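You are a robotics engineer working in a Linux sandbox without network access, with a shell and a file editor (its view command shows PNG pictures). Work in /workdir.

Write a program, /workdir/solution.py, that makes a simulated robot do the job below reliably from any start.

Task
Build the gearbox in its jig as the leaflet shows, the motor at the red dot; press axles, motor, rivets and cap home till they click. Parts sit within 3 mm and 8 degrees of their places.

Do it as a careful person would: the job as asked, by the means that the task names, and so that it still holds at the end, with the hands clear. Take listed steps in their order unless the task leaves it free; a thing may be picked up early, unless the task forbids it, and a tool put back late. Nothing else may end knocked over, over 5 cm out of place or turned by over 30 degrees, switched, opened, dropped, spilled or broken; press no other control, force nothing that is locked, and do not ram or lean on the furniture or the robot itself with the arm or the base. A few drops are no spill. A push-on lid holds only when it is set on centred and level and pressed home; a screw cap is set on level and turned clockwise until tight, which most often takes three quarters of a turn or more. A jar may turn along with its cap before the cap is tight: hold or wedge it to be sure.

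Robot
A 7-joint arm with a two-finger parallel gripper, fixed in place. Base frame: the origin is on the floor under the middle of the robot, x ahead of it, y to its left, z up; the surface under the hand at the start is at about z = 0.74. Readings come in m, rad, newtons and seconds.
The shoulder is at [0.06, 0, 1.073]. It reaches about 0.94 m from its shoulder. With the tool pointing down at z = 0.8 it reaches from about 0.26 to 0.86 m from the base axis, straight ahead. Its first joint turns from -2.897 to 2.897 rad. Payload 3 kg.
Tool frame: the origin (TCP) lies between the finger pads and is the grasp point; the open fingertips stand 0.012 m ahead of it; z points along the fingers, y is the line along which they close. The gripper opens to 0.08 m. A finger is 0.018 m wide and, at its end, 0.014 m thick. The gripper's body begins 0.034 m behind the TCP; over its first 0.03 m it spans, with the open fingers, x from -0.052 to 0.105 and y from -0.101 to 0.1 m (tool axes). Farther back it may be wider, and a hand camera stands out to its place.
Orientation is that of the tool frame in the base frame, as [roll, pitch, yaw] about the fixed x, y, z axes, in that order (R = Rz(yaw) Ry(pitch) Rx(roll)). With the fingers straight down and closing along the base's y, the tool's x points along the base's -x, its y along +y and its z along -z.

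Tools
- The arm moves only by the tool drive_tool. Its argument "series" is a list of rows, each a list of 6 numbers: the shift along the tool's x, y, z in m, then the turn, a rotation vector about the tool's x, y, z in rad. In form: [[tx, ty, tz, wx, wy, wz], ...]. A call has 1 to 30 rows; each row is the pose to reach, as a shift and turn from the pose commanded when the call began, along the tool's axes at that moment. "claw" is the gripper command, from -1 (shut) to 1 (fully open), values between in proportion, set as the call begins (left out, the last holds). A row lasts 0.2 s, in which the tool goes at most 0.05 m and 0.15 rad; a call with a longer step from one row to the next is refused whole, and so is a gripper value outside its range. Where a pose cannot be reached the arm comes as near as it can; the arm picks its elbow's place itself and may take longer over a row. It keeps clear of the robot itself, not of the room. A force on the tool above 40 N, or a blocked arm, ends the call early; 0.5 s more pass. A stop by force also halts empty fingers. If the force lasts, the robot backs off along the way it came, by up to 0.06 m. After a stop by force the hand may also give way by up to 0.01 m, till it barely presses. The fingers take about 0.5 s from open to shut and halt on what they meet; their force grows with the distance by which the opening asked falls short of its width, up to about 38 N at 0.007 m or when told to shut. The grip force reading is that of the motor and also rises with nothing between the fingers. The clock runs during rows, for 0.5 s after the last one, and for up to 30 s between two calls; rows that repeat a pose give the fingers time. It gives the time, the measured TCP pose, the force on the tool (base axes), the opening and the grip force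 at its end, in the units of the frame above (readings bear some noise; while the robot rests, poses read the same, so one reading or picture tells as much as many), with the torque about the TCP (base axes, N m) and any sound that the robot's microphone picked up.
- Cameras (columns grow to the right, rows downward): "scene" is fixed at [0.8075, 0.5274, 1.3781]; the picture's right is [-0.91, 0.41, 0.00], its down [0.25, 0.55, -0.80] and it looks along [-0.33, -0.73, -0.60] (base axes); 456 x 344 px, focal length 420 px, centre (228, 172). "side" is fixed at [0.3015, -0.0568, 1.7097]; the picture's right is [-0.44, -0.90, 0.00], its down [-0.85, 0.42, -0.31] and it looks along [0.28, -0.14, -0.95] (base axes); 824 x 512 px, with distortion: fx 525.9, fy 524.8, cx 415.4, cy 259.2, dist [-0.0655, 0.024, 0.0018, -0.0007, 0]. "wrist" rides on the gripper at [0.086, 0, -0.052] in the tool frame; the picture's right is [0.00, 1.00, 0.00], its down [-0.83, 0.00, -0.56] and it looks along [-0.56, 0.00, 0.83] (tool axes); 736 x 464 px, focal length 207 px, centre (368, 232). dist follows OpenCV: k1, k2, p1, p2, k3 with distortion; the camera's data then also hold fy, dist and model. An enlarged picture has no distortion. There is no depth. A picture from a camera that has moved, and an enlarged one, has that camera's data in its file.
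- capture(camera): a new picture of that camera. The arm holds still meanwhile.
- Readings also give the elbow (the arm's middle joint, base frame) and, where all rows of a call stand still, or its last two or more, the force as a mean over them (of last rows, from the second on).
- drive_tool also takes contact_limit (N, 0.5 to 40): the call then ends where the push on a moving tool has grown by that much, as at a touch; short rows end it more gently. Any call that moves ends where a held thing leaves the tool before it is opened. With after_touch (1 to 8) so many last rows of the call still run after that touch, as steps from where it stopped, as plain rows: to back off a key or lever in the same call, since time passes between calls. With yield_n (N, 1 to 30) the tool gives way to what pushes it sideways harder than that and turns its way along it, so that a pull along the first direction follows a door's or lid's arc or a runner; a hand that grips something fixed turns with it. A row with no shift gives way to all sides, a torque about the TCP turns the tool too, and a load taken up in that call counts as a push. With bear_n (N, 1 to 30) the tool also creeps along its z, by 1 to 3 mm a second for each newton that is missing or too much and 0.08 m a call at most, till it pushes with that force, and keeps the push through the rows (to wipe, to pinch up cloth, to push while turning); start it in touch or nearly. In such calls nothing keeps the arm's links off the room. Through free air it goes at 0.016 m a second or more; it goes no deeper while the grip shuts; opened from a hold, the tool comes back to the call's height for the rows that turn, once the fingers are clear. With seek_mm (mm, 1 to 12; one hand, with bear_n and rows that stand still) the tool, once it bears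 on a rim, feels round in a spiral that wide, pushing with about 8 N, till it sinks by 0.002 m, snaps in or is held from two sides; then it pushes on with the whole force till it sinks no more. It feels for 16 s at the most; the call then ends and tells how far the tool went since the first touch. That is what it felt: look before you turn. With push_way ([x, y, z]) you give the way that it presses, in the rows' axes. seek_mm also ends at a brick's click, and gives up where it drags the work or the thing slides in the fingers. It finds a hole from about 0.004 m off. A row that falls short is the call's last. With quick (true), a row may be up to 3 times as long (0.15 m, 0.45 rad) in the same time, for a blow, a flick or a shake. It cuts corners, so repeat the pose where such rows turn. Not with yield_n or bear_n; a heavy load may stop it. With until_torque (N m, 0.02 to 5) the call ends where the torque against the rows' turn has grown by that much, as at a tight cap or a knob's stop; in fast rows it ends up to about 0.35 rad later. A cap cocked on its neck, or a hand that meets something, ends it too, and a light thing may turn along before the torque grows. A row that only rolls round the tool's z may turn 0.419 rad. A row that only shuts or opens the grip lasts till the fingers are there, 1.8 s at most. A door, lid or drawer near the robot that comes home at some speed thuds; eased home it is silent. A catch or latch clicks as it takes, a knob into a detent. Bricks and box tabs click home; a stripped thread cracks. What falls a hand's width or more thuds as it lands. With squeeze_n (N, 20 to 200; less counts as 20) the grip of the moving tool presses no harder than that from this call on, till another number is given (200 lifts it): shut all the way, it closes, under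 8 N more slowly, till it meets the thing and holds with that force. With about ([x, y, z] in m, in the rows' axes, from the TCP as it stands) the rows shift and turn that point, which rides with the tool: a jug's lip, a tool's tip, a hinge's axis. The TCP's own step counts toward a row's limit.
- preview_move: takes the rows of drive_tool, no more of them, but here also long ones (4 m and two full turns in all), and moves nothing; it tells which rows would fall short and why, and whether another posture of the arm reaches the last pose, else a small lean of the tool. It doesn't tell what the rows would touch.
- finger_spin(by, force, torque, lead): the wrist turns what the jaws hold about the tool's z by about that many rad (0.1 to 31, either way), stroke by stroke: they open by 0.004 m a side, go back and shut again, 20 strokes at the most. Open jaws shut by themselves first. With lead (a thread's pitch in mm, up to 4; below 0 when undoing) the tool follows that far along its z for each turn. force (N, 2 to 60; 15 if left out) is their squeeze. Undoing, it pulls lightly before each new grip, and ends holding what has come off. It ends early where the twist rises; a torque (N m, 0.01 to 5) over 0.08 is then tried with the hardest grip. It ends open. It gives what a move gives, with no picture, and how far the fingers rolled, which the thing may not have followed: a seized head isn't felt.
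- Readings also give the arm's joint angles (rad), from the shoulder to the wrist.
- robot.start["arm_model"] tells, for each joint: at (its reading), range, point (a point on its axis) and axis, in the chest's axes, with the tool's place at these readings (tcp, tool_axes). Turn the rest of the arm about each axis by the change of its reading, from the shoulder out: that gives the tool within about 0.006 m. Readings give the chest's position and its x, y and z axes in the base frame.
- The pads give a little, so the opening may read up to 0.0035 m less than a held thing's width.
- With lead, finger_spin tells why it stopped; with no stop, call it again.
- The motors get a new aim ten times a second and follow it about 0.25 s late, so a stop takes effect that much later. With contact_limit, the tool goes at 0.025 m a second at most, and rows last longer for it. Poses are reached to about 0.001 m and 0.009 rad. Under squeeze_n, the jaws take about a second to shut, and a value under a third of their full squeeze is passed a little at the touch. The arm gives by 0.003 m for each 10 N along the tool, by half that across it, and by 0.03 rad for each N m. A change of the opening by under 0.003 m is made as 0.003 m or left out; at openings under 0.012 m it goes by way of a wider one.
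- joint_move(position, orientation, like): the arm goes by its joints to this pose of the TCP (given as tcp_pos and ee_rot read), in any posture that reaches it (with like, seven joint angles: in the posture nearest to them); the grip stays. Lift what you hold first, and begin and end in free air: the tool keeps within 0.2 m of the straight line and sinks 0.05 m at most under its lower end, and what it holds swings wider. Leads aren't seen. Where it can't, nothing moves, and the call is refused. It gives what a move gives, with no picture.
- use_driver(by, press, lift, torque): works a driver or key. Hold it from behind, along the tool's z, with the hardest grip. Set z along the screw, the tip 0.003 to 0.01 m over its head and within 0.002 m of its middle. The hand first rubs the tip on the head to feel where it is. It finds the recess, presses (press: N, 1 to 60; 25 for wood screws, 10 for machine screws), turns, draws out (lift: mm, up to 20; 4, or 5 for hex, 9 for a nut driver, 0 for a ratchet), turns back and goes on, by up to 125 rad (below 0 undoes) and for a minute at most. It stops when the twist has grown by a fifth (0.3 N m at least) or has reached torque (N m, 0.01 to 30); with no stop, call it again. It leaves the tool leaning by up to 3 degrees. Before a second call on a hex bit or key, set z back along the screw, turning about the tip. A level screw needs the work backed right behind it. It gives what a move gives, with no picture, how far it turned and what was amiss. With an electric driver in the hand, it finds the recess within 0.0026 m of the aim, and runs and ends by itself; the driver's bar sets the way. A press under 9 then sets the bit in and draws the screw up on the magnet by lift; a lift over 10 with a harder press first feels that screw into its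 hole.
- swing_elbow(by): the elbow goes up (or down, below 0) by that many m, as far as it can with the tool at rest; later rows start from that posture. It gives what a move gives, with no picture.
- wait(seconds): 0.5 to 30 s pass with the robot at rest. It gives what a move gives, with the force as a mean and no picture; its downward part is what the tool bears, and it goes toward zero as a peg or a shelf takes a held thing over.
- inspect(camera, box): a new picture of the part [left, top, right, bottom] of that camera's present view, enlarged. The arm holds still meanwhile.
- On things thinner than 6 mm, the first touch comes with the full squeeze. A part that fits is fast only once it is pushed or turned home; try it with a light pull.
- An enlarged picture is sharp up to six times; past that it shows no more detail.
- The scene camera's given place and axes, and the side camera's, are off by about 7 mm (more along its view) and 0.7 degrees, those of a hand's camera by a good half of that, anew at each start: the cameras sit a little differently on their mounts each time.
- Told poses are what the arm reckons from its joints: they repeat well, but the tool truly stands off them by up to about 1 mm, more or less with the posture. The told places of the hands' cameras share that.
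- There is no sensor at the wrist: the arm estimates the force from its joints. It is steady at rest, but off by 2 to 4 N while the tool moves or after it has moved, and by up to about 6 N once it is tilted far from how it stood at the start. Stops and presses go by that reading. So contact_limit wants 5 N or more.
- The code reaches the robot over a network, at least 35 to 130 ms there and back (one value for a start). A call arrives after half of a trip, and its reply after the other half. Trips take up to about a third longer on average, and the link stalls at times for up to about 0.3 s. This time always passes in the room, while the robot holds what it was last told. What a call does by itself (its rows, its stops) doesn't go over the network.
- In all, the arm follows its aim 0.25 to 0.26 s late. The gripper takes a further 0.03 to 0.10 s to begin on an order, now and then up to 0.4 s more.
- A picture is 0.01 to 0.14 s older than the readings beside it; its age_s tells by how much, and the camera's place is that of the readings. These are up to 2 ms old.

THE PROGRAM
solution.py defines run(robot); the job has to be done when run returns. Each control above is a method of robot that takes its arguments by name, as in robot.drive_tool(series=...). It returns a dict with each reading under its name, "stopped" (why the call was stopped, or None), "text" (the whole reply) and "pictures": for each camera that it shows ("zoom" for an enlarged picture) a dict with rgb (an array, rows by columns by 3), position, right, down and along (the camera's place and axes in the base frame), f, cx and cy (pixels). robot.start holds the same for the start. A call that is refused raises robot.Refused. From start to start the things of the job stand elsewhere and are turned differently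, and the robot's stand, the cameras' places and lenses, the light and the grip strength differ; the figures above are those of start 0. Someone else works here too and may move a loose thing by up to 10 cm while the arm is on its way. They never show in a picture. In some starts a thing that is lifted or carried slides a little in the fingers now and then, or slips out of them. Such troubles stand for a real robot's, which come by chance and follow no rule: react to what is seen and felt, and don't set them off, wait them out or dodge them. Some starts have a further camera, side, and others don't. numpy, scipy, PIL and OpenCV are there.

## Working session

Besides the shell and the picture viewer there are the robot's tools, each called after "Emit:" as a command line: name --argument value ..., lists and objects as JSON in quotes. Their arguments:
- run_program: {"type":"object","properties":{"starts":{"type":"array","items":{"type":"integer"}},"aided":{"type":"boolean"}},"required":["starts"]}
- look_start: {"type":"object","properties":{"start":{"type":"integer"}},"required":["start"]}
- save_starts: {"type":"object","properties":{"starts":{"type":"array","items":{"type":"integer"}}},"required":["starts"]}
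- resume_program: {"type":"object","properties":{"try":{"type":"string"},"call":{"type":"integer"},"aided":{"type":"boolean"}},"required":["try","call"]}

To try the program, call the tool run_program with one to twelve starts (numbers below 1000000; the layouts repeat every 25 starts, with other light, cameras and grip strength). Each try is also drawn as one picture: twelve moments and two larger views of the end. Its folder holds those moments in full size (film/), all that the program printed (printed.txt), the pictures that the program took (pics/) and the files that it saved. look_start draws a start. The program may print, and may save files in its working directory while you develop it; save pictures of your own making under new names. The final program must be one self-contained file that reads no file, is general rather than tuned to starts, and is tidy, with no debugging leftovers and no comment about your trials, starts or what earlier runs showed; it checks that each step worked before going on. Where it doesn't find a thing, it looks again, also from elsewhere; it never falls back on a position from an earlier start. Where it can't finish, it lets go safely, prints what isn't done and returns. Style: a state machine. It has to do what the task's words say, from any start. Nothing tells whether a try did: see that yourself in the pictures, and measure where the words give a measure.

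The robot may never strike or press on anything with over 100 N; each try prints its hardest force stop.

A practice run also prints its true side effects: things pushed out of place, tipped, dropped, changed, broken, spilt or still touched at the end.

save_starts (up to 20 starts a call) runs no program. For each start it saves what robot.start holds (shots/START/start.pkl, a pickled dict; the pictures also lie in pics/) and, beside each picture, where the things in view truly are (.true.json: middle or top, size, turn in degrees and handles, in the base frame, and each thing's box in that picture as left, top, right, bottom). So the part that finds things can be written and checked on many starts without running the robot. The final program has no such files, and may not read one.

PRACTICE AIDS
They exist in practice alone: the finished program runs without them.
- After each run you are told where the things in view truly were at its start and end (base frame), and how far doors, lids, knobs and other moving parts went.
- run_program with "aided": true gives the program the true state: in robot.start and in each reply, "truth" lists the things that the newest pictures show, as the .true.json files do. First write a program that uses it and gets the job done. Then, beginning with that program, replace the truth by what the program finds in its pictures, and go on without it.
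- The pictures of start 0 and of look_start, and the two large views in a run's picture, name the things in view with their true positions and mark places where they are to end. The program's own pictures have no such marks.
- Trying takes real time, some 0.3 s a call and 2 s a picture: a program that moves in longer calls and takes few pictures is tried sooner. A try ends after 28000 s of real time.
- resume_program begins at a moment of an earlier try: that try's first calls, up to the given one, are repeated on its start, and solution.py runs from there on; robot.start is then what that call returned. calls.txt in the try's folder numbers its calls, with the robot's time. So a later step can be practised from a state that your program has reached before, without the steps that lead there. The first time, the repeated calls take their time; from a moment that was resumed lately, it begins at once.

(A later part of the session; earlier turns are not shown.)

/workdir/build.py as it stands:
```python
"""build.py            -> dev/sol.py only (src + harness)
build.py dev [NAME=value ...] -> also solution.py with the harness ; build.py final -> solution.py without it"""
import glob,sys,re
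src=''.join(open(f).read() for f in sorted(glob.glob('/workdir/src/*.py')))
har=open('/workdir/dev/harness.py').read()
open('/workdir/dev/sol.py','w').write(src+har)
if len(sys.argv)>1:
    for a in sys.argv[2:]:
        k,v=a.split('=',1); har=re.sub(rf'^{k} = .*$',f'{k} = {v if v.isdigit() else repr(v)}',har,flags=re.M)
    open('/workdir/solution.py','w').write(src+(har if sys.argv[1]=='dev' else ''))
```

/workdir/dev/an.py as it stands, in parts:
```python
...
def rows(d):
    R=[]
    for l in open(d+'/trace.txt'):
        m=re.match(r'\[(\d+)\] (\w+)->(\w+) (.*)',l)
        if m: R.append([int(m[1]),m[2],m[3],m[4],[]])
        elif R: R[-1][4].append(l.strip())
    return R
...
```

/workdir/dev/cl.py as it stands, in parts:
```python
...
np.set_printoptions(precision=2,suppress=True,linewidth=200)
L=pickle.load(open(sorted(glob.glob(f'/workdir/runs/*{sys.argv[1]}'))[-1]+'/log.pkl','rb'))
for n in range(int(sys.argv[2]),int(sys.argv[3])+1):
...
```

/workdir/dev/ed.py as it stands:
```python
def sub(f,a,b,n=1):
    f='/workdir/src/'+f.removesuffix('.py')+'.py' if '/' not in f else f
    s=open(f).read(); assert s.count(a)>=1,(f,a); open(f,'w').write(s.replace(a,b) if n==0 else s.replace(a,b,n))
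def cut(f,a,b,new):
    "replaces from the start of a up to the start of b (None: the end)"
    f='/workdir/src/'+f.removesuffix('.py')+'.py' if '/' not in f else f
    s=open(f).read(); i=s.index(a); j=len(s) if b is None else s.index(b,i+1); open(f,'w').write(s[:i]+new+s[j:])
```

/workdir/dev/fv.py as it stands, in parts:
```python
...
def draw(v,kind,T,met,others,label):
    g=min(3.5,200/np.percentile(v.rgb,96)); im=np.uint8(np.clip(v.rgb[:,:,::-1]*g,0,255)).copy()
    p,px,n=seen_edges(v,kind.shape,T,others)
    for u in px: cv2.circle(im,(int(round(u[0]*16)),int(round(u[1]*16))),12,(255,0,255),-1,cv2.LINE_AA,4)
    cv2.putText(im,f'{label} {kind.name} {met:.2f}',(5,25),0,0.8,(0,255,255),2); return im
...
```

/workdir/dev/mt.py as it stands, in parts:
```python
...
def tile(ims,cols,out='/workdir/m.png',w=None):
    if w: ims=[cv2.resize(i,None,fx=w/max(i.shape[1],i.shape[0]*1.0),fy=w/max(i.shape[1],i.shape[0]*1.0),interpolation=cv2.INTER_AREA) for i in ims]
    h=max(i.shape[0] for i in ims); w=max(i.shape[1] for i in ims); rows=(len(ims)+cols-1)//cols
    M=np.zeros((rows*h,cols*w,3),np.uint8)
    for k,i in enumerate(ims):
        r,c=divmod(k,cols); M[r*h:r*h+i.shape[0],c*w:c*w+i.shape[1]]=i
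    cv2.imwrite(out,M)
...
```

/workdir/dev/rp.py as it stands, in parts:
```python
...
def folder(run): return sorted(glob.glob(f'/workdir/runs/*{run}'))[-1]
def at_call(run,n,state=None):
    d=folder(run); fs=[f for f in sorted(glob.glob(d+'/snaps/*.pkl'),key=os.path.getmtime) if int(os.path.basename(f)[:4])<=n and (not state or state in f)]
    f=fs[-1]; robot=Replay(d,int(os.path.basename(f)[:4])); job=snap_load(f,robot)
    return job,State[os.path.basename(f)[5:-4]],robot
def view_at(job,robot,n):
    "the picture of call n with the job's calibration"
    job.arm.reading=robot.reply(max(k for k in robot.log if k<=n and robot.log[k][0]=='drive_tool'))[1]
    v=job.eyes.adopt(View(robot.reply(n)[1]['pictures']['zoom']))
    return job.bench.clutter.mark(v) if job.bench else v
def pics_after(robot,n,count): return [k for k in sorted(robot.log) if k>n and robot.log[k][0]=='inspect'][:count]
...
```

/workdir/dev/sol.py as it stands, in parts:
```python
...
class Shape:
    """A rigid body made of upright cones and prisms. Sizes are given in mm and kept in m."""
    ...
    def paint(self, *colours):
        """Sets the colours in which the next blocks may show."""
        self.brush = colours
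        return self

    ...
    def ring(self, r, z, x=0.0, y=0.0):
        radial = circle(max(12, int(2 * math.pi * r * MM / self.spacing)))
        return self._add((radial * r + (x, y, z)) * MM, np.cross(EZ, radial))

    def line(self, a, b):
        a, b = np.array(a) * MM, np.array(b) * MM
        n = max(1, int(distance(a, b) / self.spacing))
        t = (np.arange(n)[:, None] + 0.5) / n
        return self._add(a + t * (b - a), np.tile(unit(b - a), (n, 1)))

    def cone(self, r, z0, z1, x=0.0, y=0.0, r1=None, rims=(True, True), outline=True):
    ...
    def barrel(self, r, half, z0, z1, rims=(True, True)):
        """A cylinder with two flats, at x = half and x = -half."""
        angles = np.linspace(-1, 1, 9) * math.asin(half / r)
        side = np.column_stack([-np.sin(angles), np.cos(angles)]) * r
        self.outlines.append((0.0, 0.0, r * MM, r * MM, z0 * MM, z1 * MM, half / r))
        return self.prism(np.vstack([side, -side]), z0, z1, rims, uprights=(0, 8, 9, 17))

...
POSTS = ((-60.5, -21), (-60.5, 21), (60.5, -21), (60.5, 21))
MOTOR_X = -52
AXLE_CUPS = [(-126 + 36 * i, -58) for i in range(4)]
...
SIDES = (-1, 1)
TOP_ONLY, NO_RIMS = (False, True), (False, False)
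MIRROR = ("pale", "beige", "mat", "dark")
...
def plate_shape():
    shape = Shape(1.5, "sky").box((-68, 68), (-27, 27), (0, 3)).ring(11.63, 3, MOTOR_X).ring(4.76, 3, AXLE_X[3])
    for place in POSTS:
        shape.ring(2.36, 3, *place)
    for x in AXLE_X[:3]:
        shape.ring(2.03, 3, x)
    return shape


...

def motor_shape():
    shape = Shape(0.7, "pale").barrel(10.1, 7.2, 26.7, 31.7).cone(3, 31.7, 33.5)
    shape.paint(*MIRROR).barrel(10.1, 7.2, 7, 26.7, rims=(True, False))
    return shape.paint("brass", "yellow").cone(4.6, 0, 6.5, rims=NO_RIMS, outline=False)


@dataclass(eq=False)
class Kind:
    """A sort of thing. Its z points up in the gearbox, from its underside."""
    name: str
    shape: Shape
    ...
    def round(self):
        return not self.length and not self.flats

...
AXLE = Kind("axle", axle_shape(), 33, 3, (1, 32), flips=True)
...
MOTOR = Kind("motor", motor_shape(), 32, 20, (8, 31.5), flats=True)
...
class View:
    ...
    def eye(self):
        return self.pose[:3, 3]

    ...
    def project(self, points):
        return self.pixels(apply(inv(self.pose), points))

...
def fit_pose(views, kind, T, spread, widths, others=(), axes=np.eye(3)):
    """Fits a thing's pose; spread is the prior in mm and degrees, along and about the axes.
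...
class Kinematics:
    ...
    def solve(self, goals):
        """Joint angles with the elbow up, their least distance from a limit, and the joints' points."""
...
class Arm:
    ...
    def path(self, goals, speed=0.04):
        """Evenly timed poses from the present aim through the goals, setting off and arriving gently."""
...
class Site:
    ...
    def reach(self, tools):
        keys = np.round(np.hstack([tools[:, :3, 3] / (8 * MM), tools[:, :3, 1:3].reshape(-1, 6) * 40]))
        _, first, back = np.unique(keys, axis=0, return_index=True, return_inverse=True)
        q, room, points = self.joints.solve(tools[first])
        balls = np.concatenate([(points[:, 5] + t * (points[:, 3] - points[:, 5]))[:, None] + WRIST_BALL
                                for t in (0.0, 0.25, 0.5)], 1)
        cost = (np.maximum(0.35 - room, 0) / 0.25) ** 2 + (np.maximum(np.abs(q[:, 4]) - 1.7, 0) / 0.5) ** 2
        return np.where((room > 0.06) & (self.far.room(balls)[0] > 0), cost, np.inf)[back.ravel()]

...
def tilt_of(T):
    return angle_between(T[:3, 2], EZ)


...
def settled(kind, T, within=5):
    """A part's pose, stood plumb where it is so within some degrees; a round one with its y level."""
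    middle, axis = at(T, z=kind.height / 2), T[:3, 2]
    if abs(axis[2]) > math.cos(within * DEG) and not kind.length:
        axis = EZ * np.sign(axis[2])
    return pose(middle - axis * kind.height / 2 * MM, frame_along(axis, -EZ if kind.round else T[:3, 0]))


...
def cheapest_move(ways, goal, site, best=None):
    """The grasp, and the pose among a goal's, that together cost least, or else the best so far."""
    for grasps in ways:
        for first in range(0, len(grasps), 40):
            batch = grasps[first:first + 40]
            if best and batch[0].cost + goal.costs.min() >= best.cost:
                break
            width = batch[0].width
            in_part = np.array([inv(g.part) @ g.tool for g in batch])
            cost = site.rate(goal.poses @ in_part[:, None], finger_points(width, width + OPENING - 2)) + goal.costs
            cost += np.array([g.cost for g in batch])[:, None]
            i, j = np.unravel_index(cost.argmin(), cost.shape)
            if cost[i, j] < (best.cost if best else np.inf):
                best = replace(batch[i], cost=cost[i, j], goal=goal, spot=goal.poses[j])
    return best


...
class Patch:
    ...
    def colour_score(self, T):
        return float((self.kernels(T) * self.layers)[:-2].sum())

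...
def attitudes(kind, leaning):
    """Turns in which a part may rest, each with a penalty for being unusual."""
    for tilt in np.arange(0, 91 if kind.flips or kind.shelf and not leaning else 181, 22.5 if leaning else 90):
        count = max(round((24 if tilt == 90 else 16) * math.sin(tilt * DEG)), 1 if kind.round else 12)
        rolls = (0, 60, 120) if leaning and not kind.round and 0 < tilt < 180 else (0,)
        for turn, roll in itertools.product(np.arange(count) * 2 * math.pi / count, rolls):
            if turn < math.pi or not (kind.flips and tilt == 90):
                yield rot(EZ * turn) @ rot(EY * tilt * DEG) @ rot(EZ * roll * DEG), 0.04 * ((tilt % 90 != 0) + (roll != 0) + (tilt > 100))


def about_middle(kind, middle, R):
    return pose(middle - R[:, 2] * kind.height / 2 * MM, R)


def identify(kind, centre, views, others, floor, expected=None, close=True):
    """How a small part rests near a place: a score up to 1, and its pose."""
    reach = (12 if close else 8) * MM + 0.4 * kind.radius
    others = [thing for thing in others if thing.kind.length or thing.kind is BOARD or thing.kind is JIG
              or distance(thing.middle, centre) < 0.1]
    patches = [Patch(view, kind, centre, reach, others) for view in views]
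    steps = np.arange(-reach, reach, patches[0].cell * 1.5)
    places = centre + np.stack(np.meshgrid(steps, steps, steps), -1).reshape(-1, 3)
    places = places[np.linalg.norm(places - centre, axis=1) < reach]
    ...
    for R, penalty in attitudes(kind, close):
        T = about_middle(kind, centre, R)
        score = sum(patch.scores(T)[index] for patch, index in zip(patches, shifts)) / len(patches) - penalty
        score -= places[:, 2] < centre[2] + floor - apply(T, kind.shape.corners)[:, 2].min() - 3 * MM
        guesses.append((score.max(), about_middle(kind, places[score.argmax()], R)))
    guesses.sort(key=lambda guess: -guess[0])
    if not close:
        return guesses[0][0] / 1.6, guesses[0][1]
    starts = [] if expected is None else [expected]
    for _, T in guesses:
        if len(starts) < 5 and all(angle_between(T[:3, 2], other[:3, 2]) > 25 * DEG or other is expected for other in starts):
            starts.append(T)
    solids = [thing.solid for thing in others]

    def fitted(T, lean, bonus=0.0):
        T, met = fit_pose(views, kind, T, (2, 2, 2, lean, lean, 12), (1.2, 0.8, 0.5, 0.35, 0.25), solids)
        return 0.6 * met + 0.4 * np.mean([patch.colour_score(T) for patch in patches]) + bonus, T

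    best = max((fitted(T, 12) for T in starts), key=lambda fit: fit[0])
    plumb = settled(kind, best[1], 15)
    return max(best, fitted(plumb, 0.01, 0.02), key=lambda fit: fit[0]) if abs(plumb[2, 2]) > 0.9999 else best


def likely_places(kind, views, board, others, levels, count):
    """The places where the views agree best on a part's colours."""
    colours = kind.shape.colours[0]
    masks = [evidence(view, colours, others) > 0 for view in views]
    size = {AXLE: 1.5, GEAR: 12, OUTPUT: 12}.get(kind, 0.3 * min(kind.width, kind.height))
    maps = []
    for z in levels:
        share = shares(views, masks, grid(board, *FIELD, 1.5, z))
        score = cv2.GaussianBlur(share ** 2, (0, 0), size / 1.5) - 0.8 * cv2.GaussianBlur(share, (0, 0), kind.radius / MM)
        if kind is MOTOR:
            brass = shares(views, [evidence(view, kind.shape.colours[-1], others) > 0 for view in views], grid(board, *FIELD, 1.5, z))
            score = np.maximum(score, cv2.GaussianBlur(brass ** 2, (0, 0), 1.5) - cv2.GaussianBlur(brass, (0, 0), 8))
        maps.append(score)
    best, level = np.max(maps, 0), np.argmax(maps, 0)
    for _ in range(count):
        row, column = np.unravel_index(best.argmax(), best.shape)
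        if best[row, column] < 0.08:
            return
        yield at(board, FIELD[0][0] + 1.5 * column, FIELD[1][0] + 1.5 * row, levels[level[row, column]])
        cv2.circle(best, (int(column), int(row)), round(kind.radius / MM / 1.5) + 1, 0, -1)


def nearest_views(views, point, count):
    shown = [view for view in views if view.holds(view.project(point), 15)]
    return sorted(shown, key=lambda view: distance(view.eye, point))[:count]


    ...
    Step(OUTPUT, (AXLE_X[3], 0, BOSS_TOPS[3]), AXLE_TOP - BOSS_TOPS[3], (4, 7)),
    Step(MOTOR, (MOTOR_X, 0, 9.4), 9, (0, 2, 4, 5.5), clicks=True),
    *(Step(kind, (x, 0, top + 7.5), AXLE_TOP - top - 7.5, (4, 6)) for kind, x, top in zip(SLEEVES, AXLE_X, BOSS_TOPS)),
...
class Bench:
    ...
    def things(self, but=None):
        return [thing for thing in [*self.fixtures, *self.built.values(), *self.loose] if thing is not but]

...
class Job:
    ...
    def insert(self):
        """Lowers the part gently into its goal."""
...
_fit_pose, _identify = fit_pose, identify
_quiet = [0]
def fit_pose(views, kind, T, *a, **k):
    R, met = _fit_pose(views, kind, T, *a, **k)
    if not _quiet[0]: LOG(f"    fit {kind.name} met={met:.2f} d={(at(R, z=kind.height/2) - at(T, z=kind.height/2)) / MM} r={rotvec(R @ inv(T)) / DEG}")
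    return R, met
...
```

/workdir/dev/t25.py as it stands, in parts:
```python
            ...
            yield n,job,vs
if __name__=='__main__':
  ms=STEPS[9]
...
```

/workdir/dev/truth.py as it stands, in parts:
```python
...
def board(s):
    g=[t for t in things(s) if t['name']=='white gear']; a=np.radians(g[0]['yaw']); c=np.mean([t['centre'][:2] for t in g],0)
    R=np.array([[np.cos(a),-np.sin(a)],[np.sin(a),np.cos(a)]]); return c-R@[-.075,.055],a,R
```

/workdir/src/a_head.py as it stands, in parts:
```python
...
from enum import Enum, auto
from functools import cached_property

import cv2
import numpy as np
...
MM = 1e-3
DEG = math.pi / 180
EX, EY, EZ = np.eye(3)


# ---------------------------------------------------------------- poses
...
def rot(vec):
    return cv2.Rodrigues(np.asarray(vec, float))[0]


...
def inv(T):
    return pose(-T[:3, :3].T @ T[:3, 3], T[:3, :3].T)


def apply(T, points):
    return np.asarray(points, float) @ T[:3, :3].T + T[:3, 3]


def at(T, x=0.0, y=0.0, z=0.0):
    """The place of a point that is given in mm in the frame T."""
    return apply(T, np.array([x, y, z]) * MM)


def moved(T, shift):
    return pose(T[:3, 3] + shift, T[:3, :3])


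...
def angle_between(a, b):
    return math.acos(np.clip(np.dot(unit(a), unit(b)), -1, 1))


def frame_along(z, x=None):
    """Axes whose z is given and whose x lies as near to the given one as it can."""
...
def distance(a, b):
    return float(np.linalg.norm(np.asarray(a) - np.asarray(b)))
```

View /workdir/m.png

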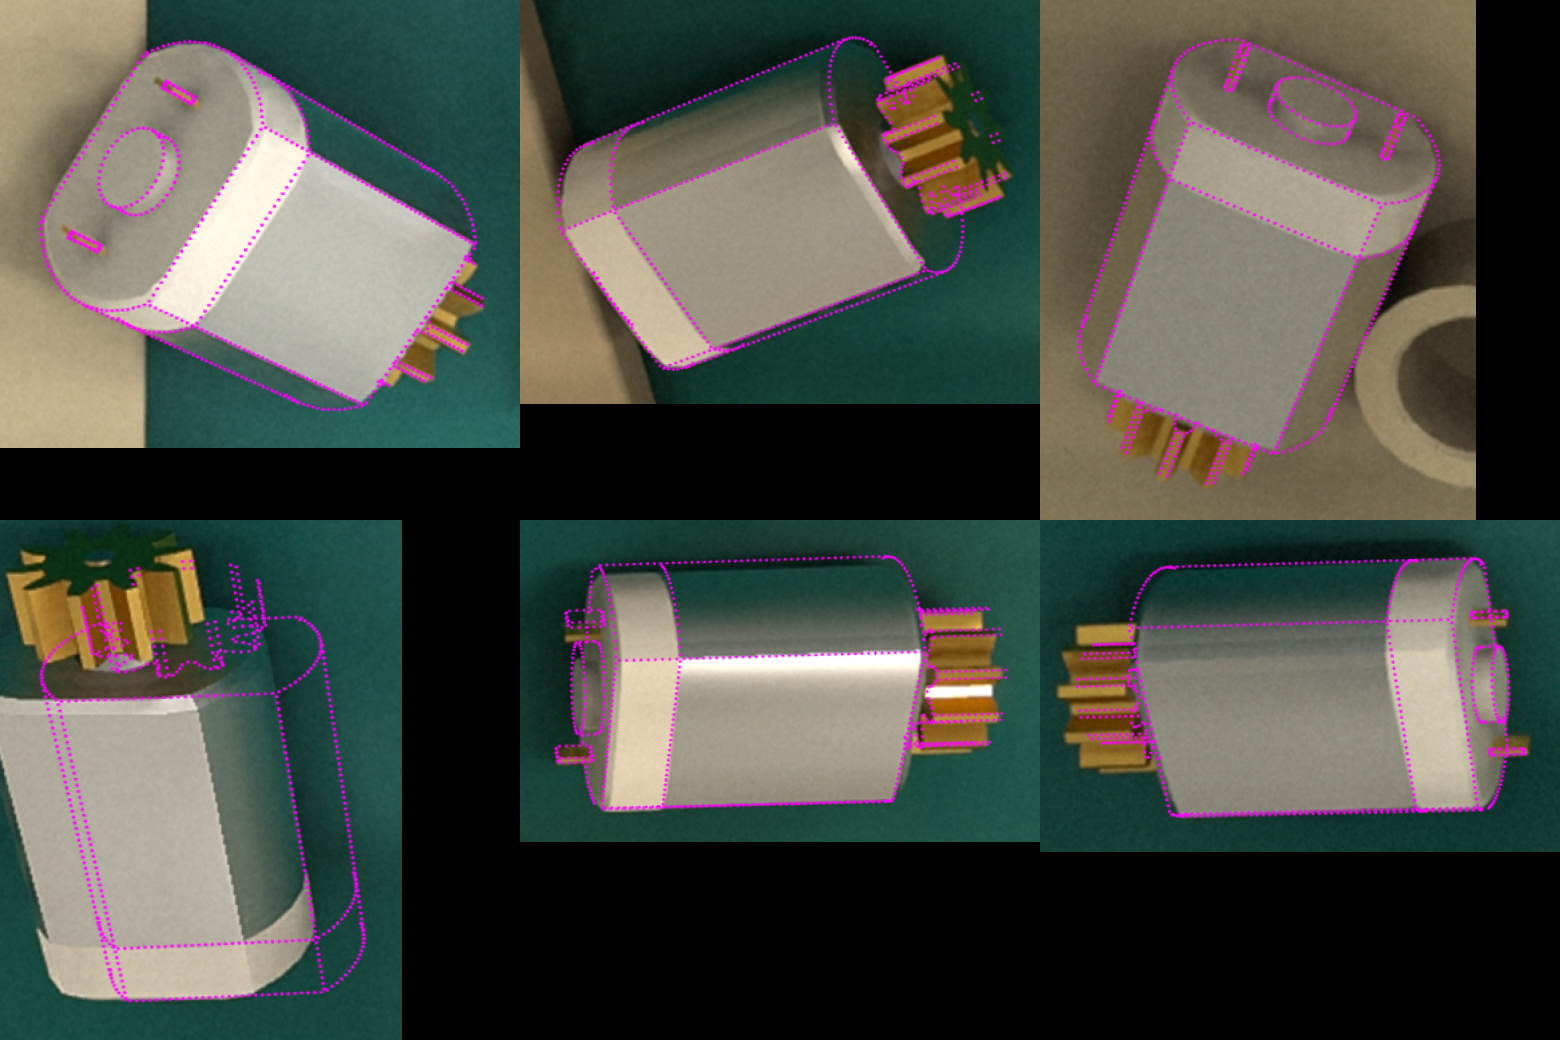

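```bash
cd /workdir; cat > /tmp/e2.py <<'EOF'
import sys; sys.path.insert(0,'/workdir/dev')
from ed import *
cut('c_models','def motor_shape','@dataclass','''def motor_shape():
    shape = Shape(0.7, "pale").barrel(10.1, 7.2, 26.7, 31.7).cone(3, 31.7, 33.3)
    for side in SIDES:
        for x in SIDES:
            shape.line((x, 6 * side, 31.9), (x, 6 * side, 34.7))
    shape.paint(*MIRROR).barrel(10.1, 7.2, 7.2, 26.7, rims=(True, False))
    return shape.paint("brass", "yellow").cone(5.6, 0, 4.9, rims=NO_RIMS)


''')
sub('c_models','MOTOR_X = -52','MOTOR_X = -53')
sub('c_models','.ring(11.63, 3, MOTOR_X)','.ring(11.63, 3, -52)')
sub('i_bench','(MOTOR_X, 0, 9.4)','(MOTOR_X, 0, 8.75)')
EOF
python /tmp/e2.py; python build.py; cd dev; cat > t29.py <<'EOF'
from dims import *
def locates(pattern,kinds):
    for d in sorted(glob.glob('/workdir/runs/'+pattern)):
        run=os.path.basename(d)
        for l in open(d+'/trace.txt'):
            m=re.match(r'\[(\d+)\] LOCATE->\w+ (.*?) b=',l)
            if m and any(k in m[2] for k in kinds):
                job,st,robot=at_call(run,int(m[1]),'LOCATE'); ks=pics_after(robot,robot.n,2)
                if len(ks)==2: yield run,int(m[1]),job,[view_at(job,robot,k) for k in ks]
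if __name__=='__main__':
    ims=[]
    for run,n,job,vs in locates(sys.argv[1],sys.argv[2:]):
        p=job.part; t=time.time(); sol._quiet[0]+=1; sc,T=ib(p.kind,p.middle,vs,job.bench.things(p),job.bench.floor,p.pose); sol._quiet[0]-=1
        print(run,n,f'{sc:.2f} tilt {tilt_of(T)/DEG:.0f} yz {T[2,1]:.2f} low {(apply(T,p.kind.shape.corners)[:,2].min()-job.bench.floor)/MM:.1f} {time.time()-t:.1f}s')
        v=vs[0]; im=draw(v,p.kind,T,sc,[],''); c=v.project(at(T,z=p.kind.height/2)); r=int(v.f*1.25*p.kind.radius/distance(v.eye,p.middle))
        im=cv2.resize(cv2.getRectSubPix(im,(2*r,2*r),tuple(map(float,c))),(320,320)); cv2.putText(im,f'{run[9:]}:{n} {sc:.2f}',(5,20),0,0.6,(0,255,255),2); ims.append(im)
    tile(ims,5)
EOF
python t29.py '020_*' motor
```

```text
020_start0 227 0.44 tilt 42 yz 0.52 low -1.2 1.2s
020_start0 236 0.63 tilt 74 yz 0.23 low -0.3 1.2s
020_start0 242 0.45 tilt 41 yz 0.39 low -1.3 1.2s
020_start0 248 0.67 tilt 74 yz 0.23 low 0.1 1.2s
020_start11 220 0.59 tilt 88 yz -0.00 low 0.2 1.2s
020_start11 234 0.66 tilt 90 yz -0.00 low 0.9 1.2s
020_start2 207 0.63 tilt 88 yz 0.00 low 0.0 1.2s
020_start2 222 0.63 tilt 92 yz 0.00 low 1.1 1.2s
020_start2 237 0.66 tilt 89 yz -0.00 low 0.6 1.2s
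020_start5 246 0.61 tilt 90 yz -0.00 low 6.5 1.2s
020_start5 260 0.69 tilt 90 yz -0.00 low 0.7 1.2s
020_start5 277 0.60 tilt 0 yz 0.00 low 10.2 1.3s
020_start8 211 0.24 tilt 145 yz 0.49 low 4.3 1.2s
020_start8 233 0.31 tilt 69 yz 0.07 low -8.4 1.2s
020_start8 255 0.16 tilt 43 yz 0.55 low 1.7 1.1s
```

```bash
cd /workdir; cat > /tmp/e3.py <<'EOF'
import sys; sys.path.insert(0,'/workdir/dev')
from ed import *
sub('h_find','''        rolls = (0, 60, 120) if leaning''','''        rolls = (0, 30, 90, 150) if leaning''')
sub('h_find','''def identify(kind, centre''','''def neighbours(kind, T):
    """Poses near to one, which a fit may have taken for it."""
    middle, axes = at(T, z=kind.height / 2), frame_along(T[:3, 2], -EZ)
    for side, axis in itertools.product(SIDES, axes.T):
        yield moved(T, side * axis * 2.5 * MM)
    turns = [axes[:, 0] * 15, axes[:, 1] * 20] + [axes[:, 2] * roll for roll in (18, 40, 80) if not kind.round]
    for side, turn in itertools.product(SIDES, turns):
        yield about_middle(kind, middle, rot(side * turn * DEG) @ T[:3, :3])


def identify(kind, centre''')
cut('h_find','    starts = [] if expected is None','def likely_places','''    starts = [] if expected is None else [expected]
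    for _, T in guesses:
        if all(angle_between(T[:3, 2], other[:3, 2]) > 20 * DEG or other is expected for other in starts):
            starts.append(T)
    solids = [thing.solid for thing in others]

    def fitted(T, lean=12.0, bonus=0.0):
        T, met = fit_pose(views, kind, T, (2, 2, 2, lean, lean, 12), (1.2, 0.8, 0.5, 0.35, 0.25), solids)
        return 0.6 * met + 0.4 * np.mean([patch.colour_score(T) for patch in patches]) + bonus, T

    best, before = max(map(fitted, starts[:4]), key=first), 0.0
    if best[0] < 0.75:
        best = max(best, *map(fitted, starts[4:10]), key=first)
    while max(before + 0.015, 0.3) < best[0] < 0.75:
        before, best = best[0], max(best, *map(fitted, neighbours(kind, best[1])), key=first)
    plumb = settled(kind, best[1], 15)
    return max(best, fitted(plumb, 0.01, 0.02), key=first) if abs(plumb[2, 2]) > 0.9999 else best


''')
sub('a_head','from functools import cached_property\n','from functools import cached_property\nfrom operator import itemgetter\n')
sub('a_head','EX, EY, EZ = np.eye(3)\n','EX, EY, EZ = np.eye(3)\nfirst, second = itemgetter(0), itemgetter(1)\n')
sub('f_plan','''for first in range(0, len(grasps), 40):
            batch = grasps[first:first + 40]''','''for start in range(0, len(grasps), 40):
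            batch = grasps[start:start + 40]''')
sub('f_plan','''        _, first, back = np.unique(keys, axis=0, return_index=True, return_inverse=True)
        q, room, points = self.joints.solve(tools[first])''','''        _, chosen, back = np.unique(keys, axis=0, return_index=True, return_inverse=True)
        q, room, points = self.joints.solve(tools[chosen])''')
import glob,re
for f in glob.glob('/workdir/src/*.py'):
    s=open(f).read(); s=re.sub(r'key=lambda (\w+): \1\[0\]','key=first',s); s=re.sub(r'key=lambda (\w+): \1\[1\]','key=second',s); open(f,'w').write(s)
EOF
python /tmp/e3.py; python build.py; cd dev; python t29.py '020_*' motor
```

```text
020_start0 227 0.65 tilt 74 yz 0.23 low -0.1 3.1s
020_start0 236 0.63 tilt 74 yz 0.23 low -0.3 3.1s
020_start0 242 0.65 tilt 74 yz 0.23 low -0.3 3.0s
020_start0 248 0.67 tilt 74 yz 0.23 low 0.1 2.9s
020_start11 220 0.59 tilt 88 yz -0.00 low 0.2 2.7s
020_start11 234 0.66 tilt 90 yz -0.00 low 0.9 2.8s
020_start2 207 0.63 tilt 88 yz 0.00 low 0.0 2.9s
020_start2 222 0.63 tilt 92 yz 0.00 low 1.1 2.8s
020_start2 237 0.67 tilt 89 yz -0.00 low 0.5 2.8s
020_start5 246 0.61 tilt 90 yz -0.00 low 6.5 2.9s
020_start5 260 0.69 tilt 90 yz -0.00 low 0.7 2.9s
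020_start5 277 0.60 tilt 0 yz 0.00 low 10.2 2.9s
020_start8 211 0.24 tilt 138 yz 0.28 low 1.6 1.8s
020_start8 233 0.33 tilt 89 yz 0.51 low 7.2 2.8s
020_start8 255 0.24 tilt 39 yz 0.63 low 2.7 1.7s
```

View /workdir/m.png

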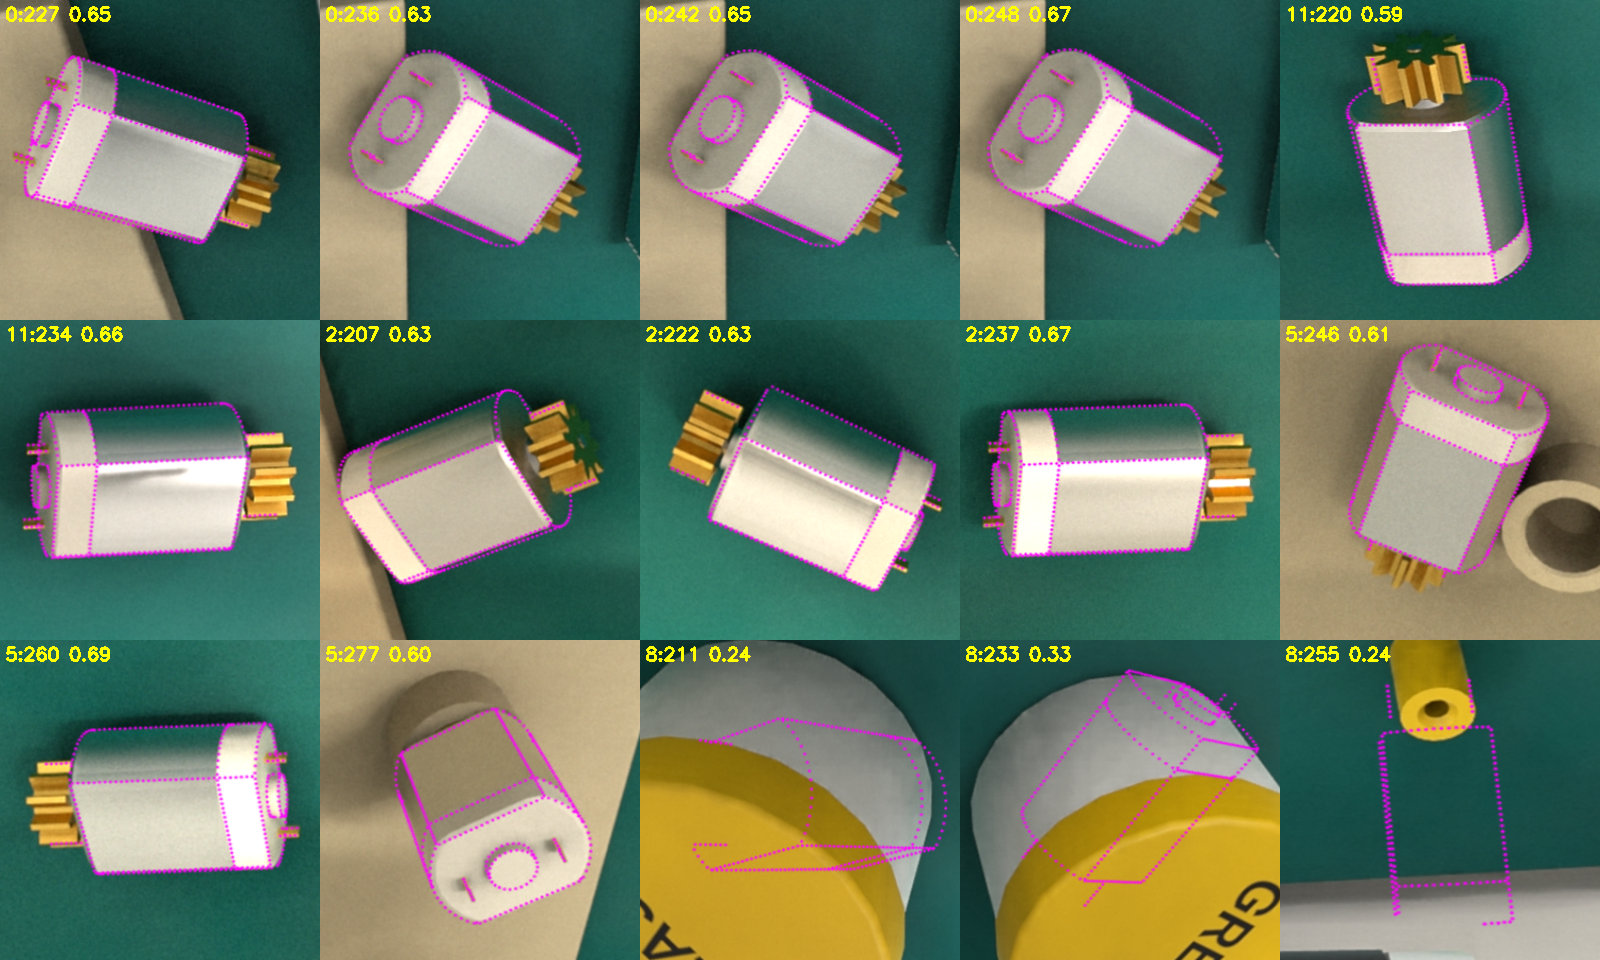

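```bash
cd /workdir/dev; cat > t30.py <<'EOF'
from dims import *
def survey(run,n=None):
    "job and views of the first survey, or of the search at call n"
    job,st,robot=at_call(run,n or 30,'SEARCH' if n else 'CHOOSE') if n else at_call(run,min(int(os.path.basename(f)[:4]) for f in glob.glob(folder(run)+'/snaps/*CHOOSE.pkl')),'CHOOSE')
    ks=pics_after(robot,n or 0,9); return job,[view_at(job,robot,k) for k in ks]
def crops(vs,p,r=0.04,size=400):
    out=[]
    for v in nearest_views(vs,p,3):
        c=v.project(p); k=int(v.f*r/distance(v.eye,p)); im=cv2.getRectSubPix(v.rgb[:,:,::-1].copy(),(2*k,2*k),tuple(map(float,c))); g=min(3,220/np.percentile(im,98))
        out.append(cv2.resize(np.uint8(np.clip(im*g,0,255)),(size,size),interpolation=cv2.INTER_CUBIC))
    return out
if __name__=='__main__':
    job,vs=survey('020_start8'); ims=crops(vs,np.array([.631,.013,.756]))
    job,vs=survey('020_start8',215); ims+=crops(vs,np.array([.631,.013,.756]))
    os.system('python an.py 020_start1 | tail -3 | cut -c1-700; grep "SEARCH->" ../runs/020_start1/trace.txt | cut -c1-20')
    n=int(re.findall(r'\[(\d+)\] SEARCH->',open(folder('020_start1')+'/trace.txt').read())[0])
    job,vs=survey('020_start1',n); ims+=crops(vs,np.array([.627,.38,.758])); print(apply(inv(job.bench.board.pose),np.array([.627,.38,.758]))*1000, apply(inv(job.bench.jig.pose),np.array([.627,.38,.758]))*1000)
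    tile(ims,3)
EOF
python t30.py
```

```text
== 020_start1 
22 case: L22(.72 t0) seat0.1,0/0 
41 axle: L41(.63 t0) seat0.0,0/0 P14 * L67(.61 t0) seat0.0,0/0 P15 * L92(.59 t0) seat0.0,0/0 x P15 * L128(.59 t0) seat0.0,0/0 CARRY138>SEARCH SEARCH140 L158(.31 t90)>SEARCH SEARCH162 L180(.43 t90) noplan L184(.26 t90)>SEARCH SEARCH188 L206(.31 t90)>SEARCH SEARCH210
[140] SEARCH->CHOOSE
[162] SEARCH->CHOOSE
[188] SEARCH->CHOOSE
[210] SEARCH->FINISH
[-52.262 -58.482  18.721] [222.715  41.616  18.518]
```

View /workdir/m.png

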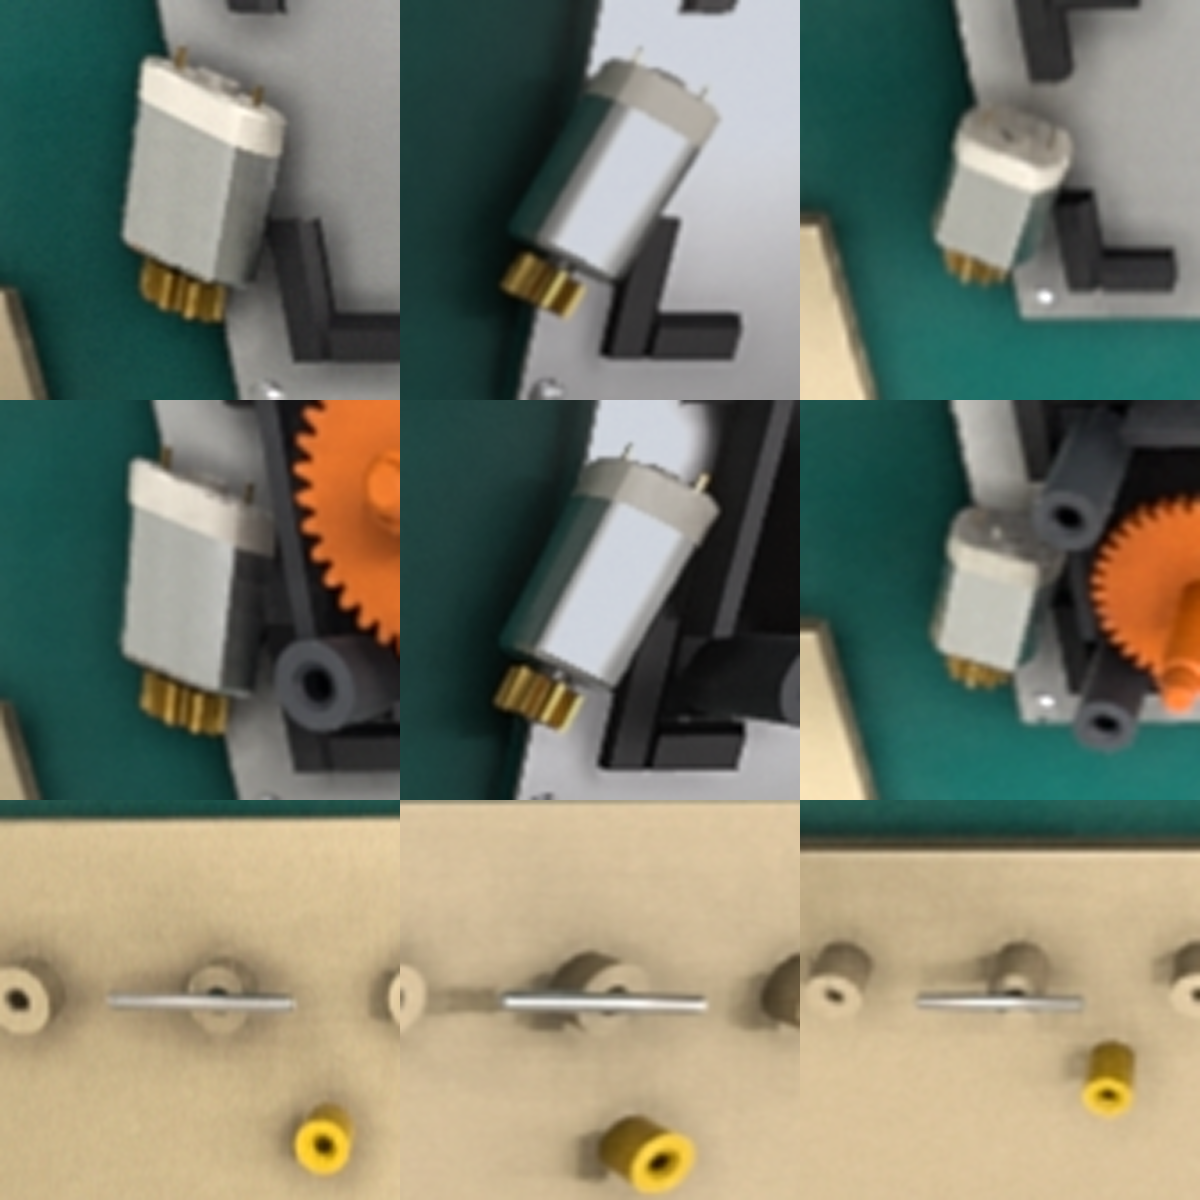

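```bash
cd /workdir/dev; cat > t31.py <<'EOF'
from t30 import *
def cands(job,vs,kind,levels,truth_,others=None):
    b=job.bench; B=b.board.pose; others=[t for t in b.things() if t.kind is not kind or t in b.built.values()]
    for pl in likely_places(kind,vs,B,others,levels,12):
        near=nearest_views(vs,pl,3)
        if near:
            s,T=sol._identify(kind,pl,near,others,b.floor,close=False)
            s2,T2=sol._identify(kind,at(T,z=kind.height/2),near,others,b.floor,T)
            print(np.round(apply(inv(B),pl)*1000),f'{s:.2f} close {s2:.2f}',len(near),'TRUE' if distance(pl,truth_)<0.022 else '')
sol._quiet[0]=1
job,vs=survey('020_start8'); cands(job,vs,MOTOR,(5,11,17,25),np.array([.631,.013,.756])); print(apply(inv(job.bench.board.pose),np.array([.631,.013,.756]))*1000)
job,vs=survey('020_start1',140); cands(job,vs,AXLE,(2, 7, 12, 18, 25, 33, 41, 50),np.array([.627,.38,.758]))
b=job.bench; H=b.clutter.heights; cv2.imwrite('/workdir/m.png',cv2.resize(np.uint8(np.clip(H*2000,0,255))[::-1],None,fx=3,fy=3,interpolation=0))
EOF
python t31.py; grep "SEARCH->" ../runs/020_start1/trace.txt | cut -c1-900 | head -2
```

```text
[-322.   28.    5.] 0.32 close 0.41 2 
[-328.   68.   25.] 0.11 close 0.46 2 
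[-305.   17.   25.] 0.26 close 0.44 2 
[-335.   43.    5.] 0.30 close 0.45 2 
[-306.   41.   25.] 0.27 close 0.47 2 
[-190.  -87.   17.] 0.31 close 0.45 3 TRUE
[-346.   59.    5.] 0.01 close 0.45 2 
[-344.   79.    5.] -0.04 close 0.46 2 
[   6. -350.   11.] 0.00 close 0.11 2 
[ -12. -340.    5.] 0.32 close 0.11 2 
[-290.   31.   25.] 0.24 close 0.48 2 
[55. 39. 11.] -0.22 close 0.10 2 
[-196.017  -99.534   16.576]
[-52. -58.  18.] 0.46 close 0.50 3 TRUE
[ 174. -111.   12.] 0.49 close 0.38 3 
[-409.  -19.    7.] 0.47 close 0.55 3 
[-391. -142.   41.] 0.37 close 0.36 1 
[-386.  -61.   50.] 0.43 close 0.43 2 
[ 47. -31.   7.] 0.25 close 0.23 3 
[ 175. -168.   12.] 0.58 close 0.44 3 
[ 110. -105.    7.] 0.64 close 0.41 3 
[ 106. -165.   12.] 0.49 close 0.47 3 
[-335.  -76.   41.] 0.21 close 0.40 3 
[ 101. -141.   12.] 0.32 close 0.29 3 
[140] SEARCH->CHOOSE axle b=[-19.26 -58.13  22.89] t0 plate[ 144 -137   11]; output gear[25 55 29]; white gear[-126   56   19]; white gear[-76  55  19]; white gear[-26  56  18]; roller[  71 -215    6]; motor[-211   38    8]; cap[226 -10   6]; red sleeve[112  75  13]; yellow sleeve[-72 -32  13]; blue sleeve[ 53 -30  10]; rivet[ -32 -129    6]; rivet[ 130 -204    5]; rivet[-293 -202    5]; rivet[-147  -90    5]; axle[ 187 -113   17] fix=[ 2.23 -3.61  1.64][-0.03 -0.14  0.23] q3=0.33 cpu=20.3 t=242
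[162] SEARCH->CHOOSE axle b=[ 187.07 -113.06   16.59] t90 plate[ 143 -137   11]; output gear[23 54 30]; white gear[-126   54   20]; white gear[-77  54  20]; white gear[-27  55  19]; roller[  70 -216    6]; motor[-212   38    9]; cap[223 -17  10]; red sleeve[112  75  12]; yellow sleeve[-72 -33  13]; blue sleeve[ 53 -30  10]; rivet[ 129 -204    5]; rivet[ -33 -129    6]; rivet[-293 -202    4]; rivet[-147  -90    5]; axle[-408 -102   14] fix=[ 2.23 -3.61  1.64][-0.03 -0.14  0.23] q3=0.54 cpu=21.1 t=292
```

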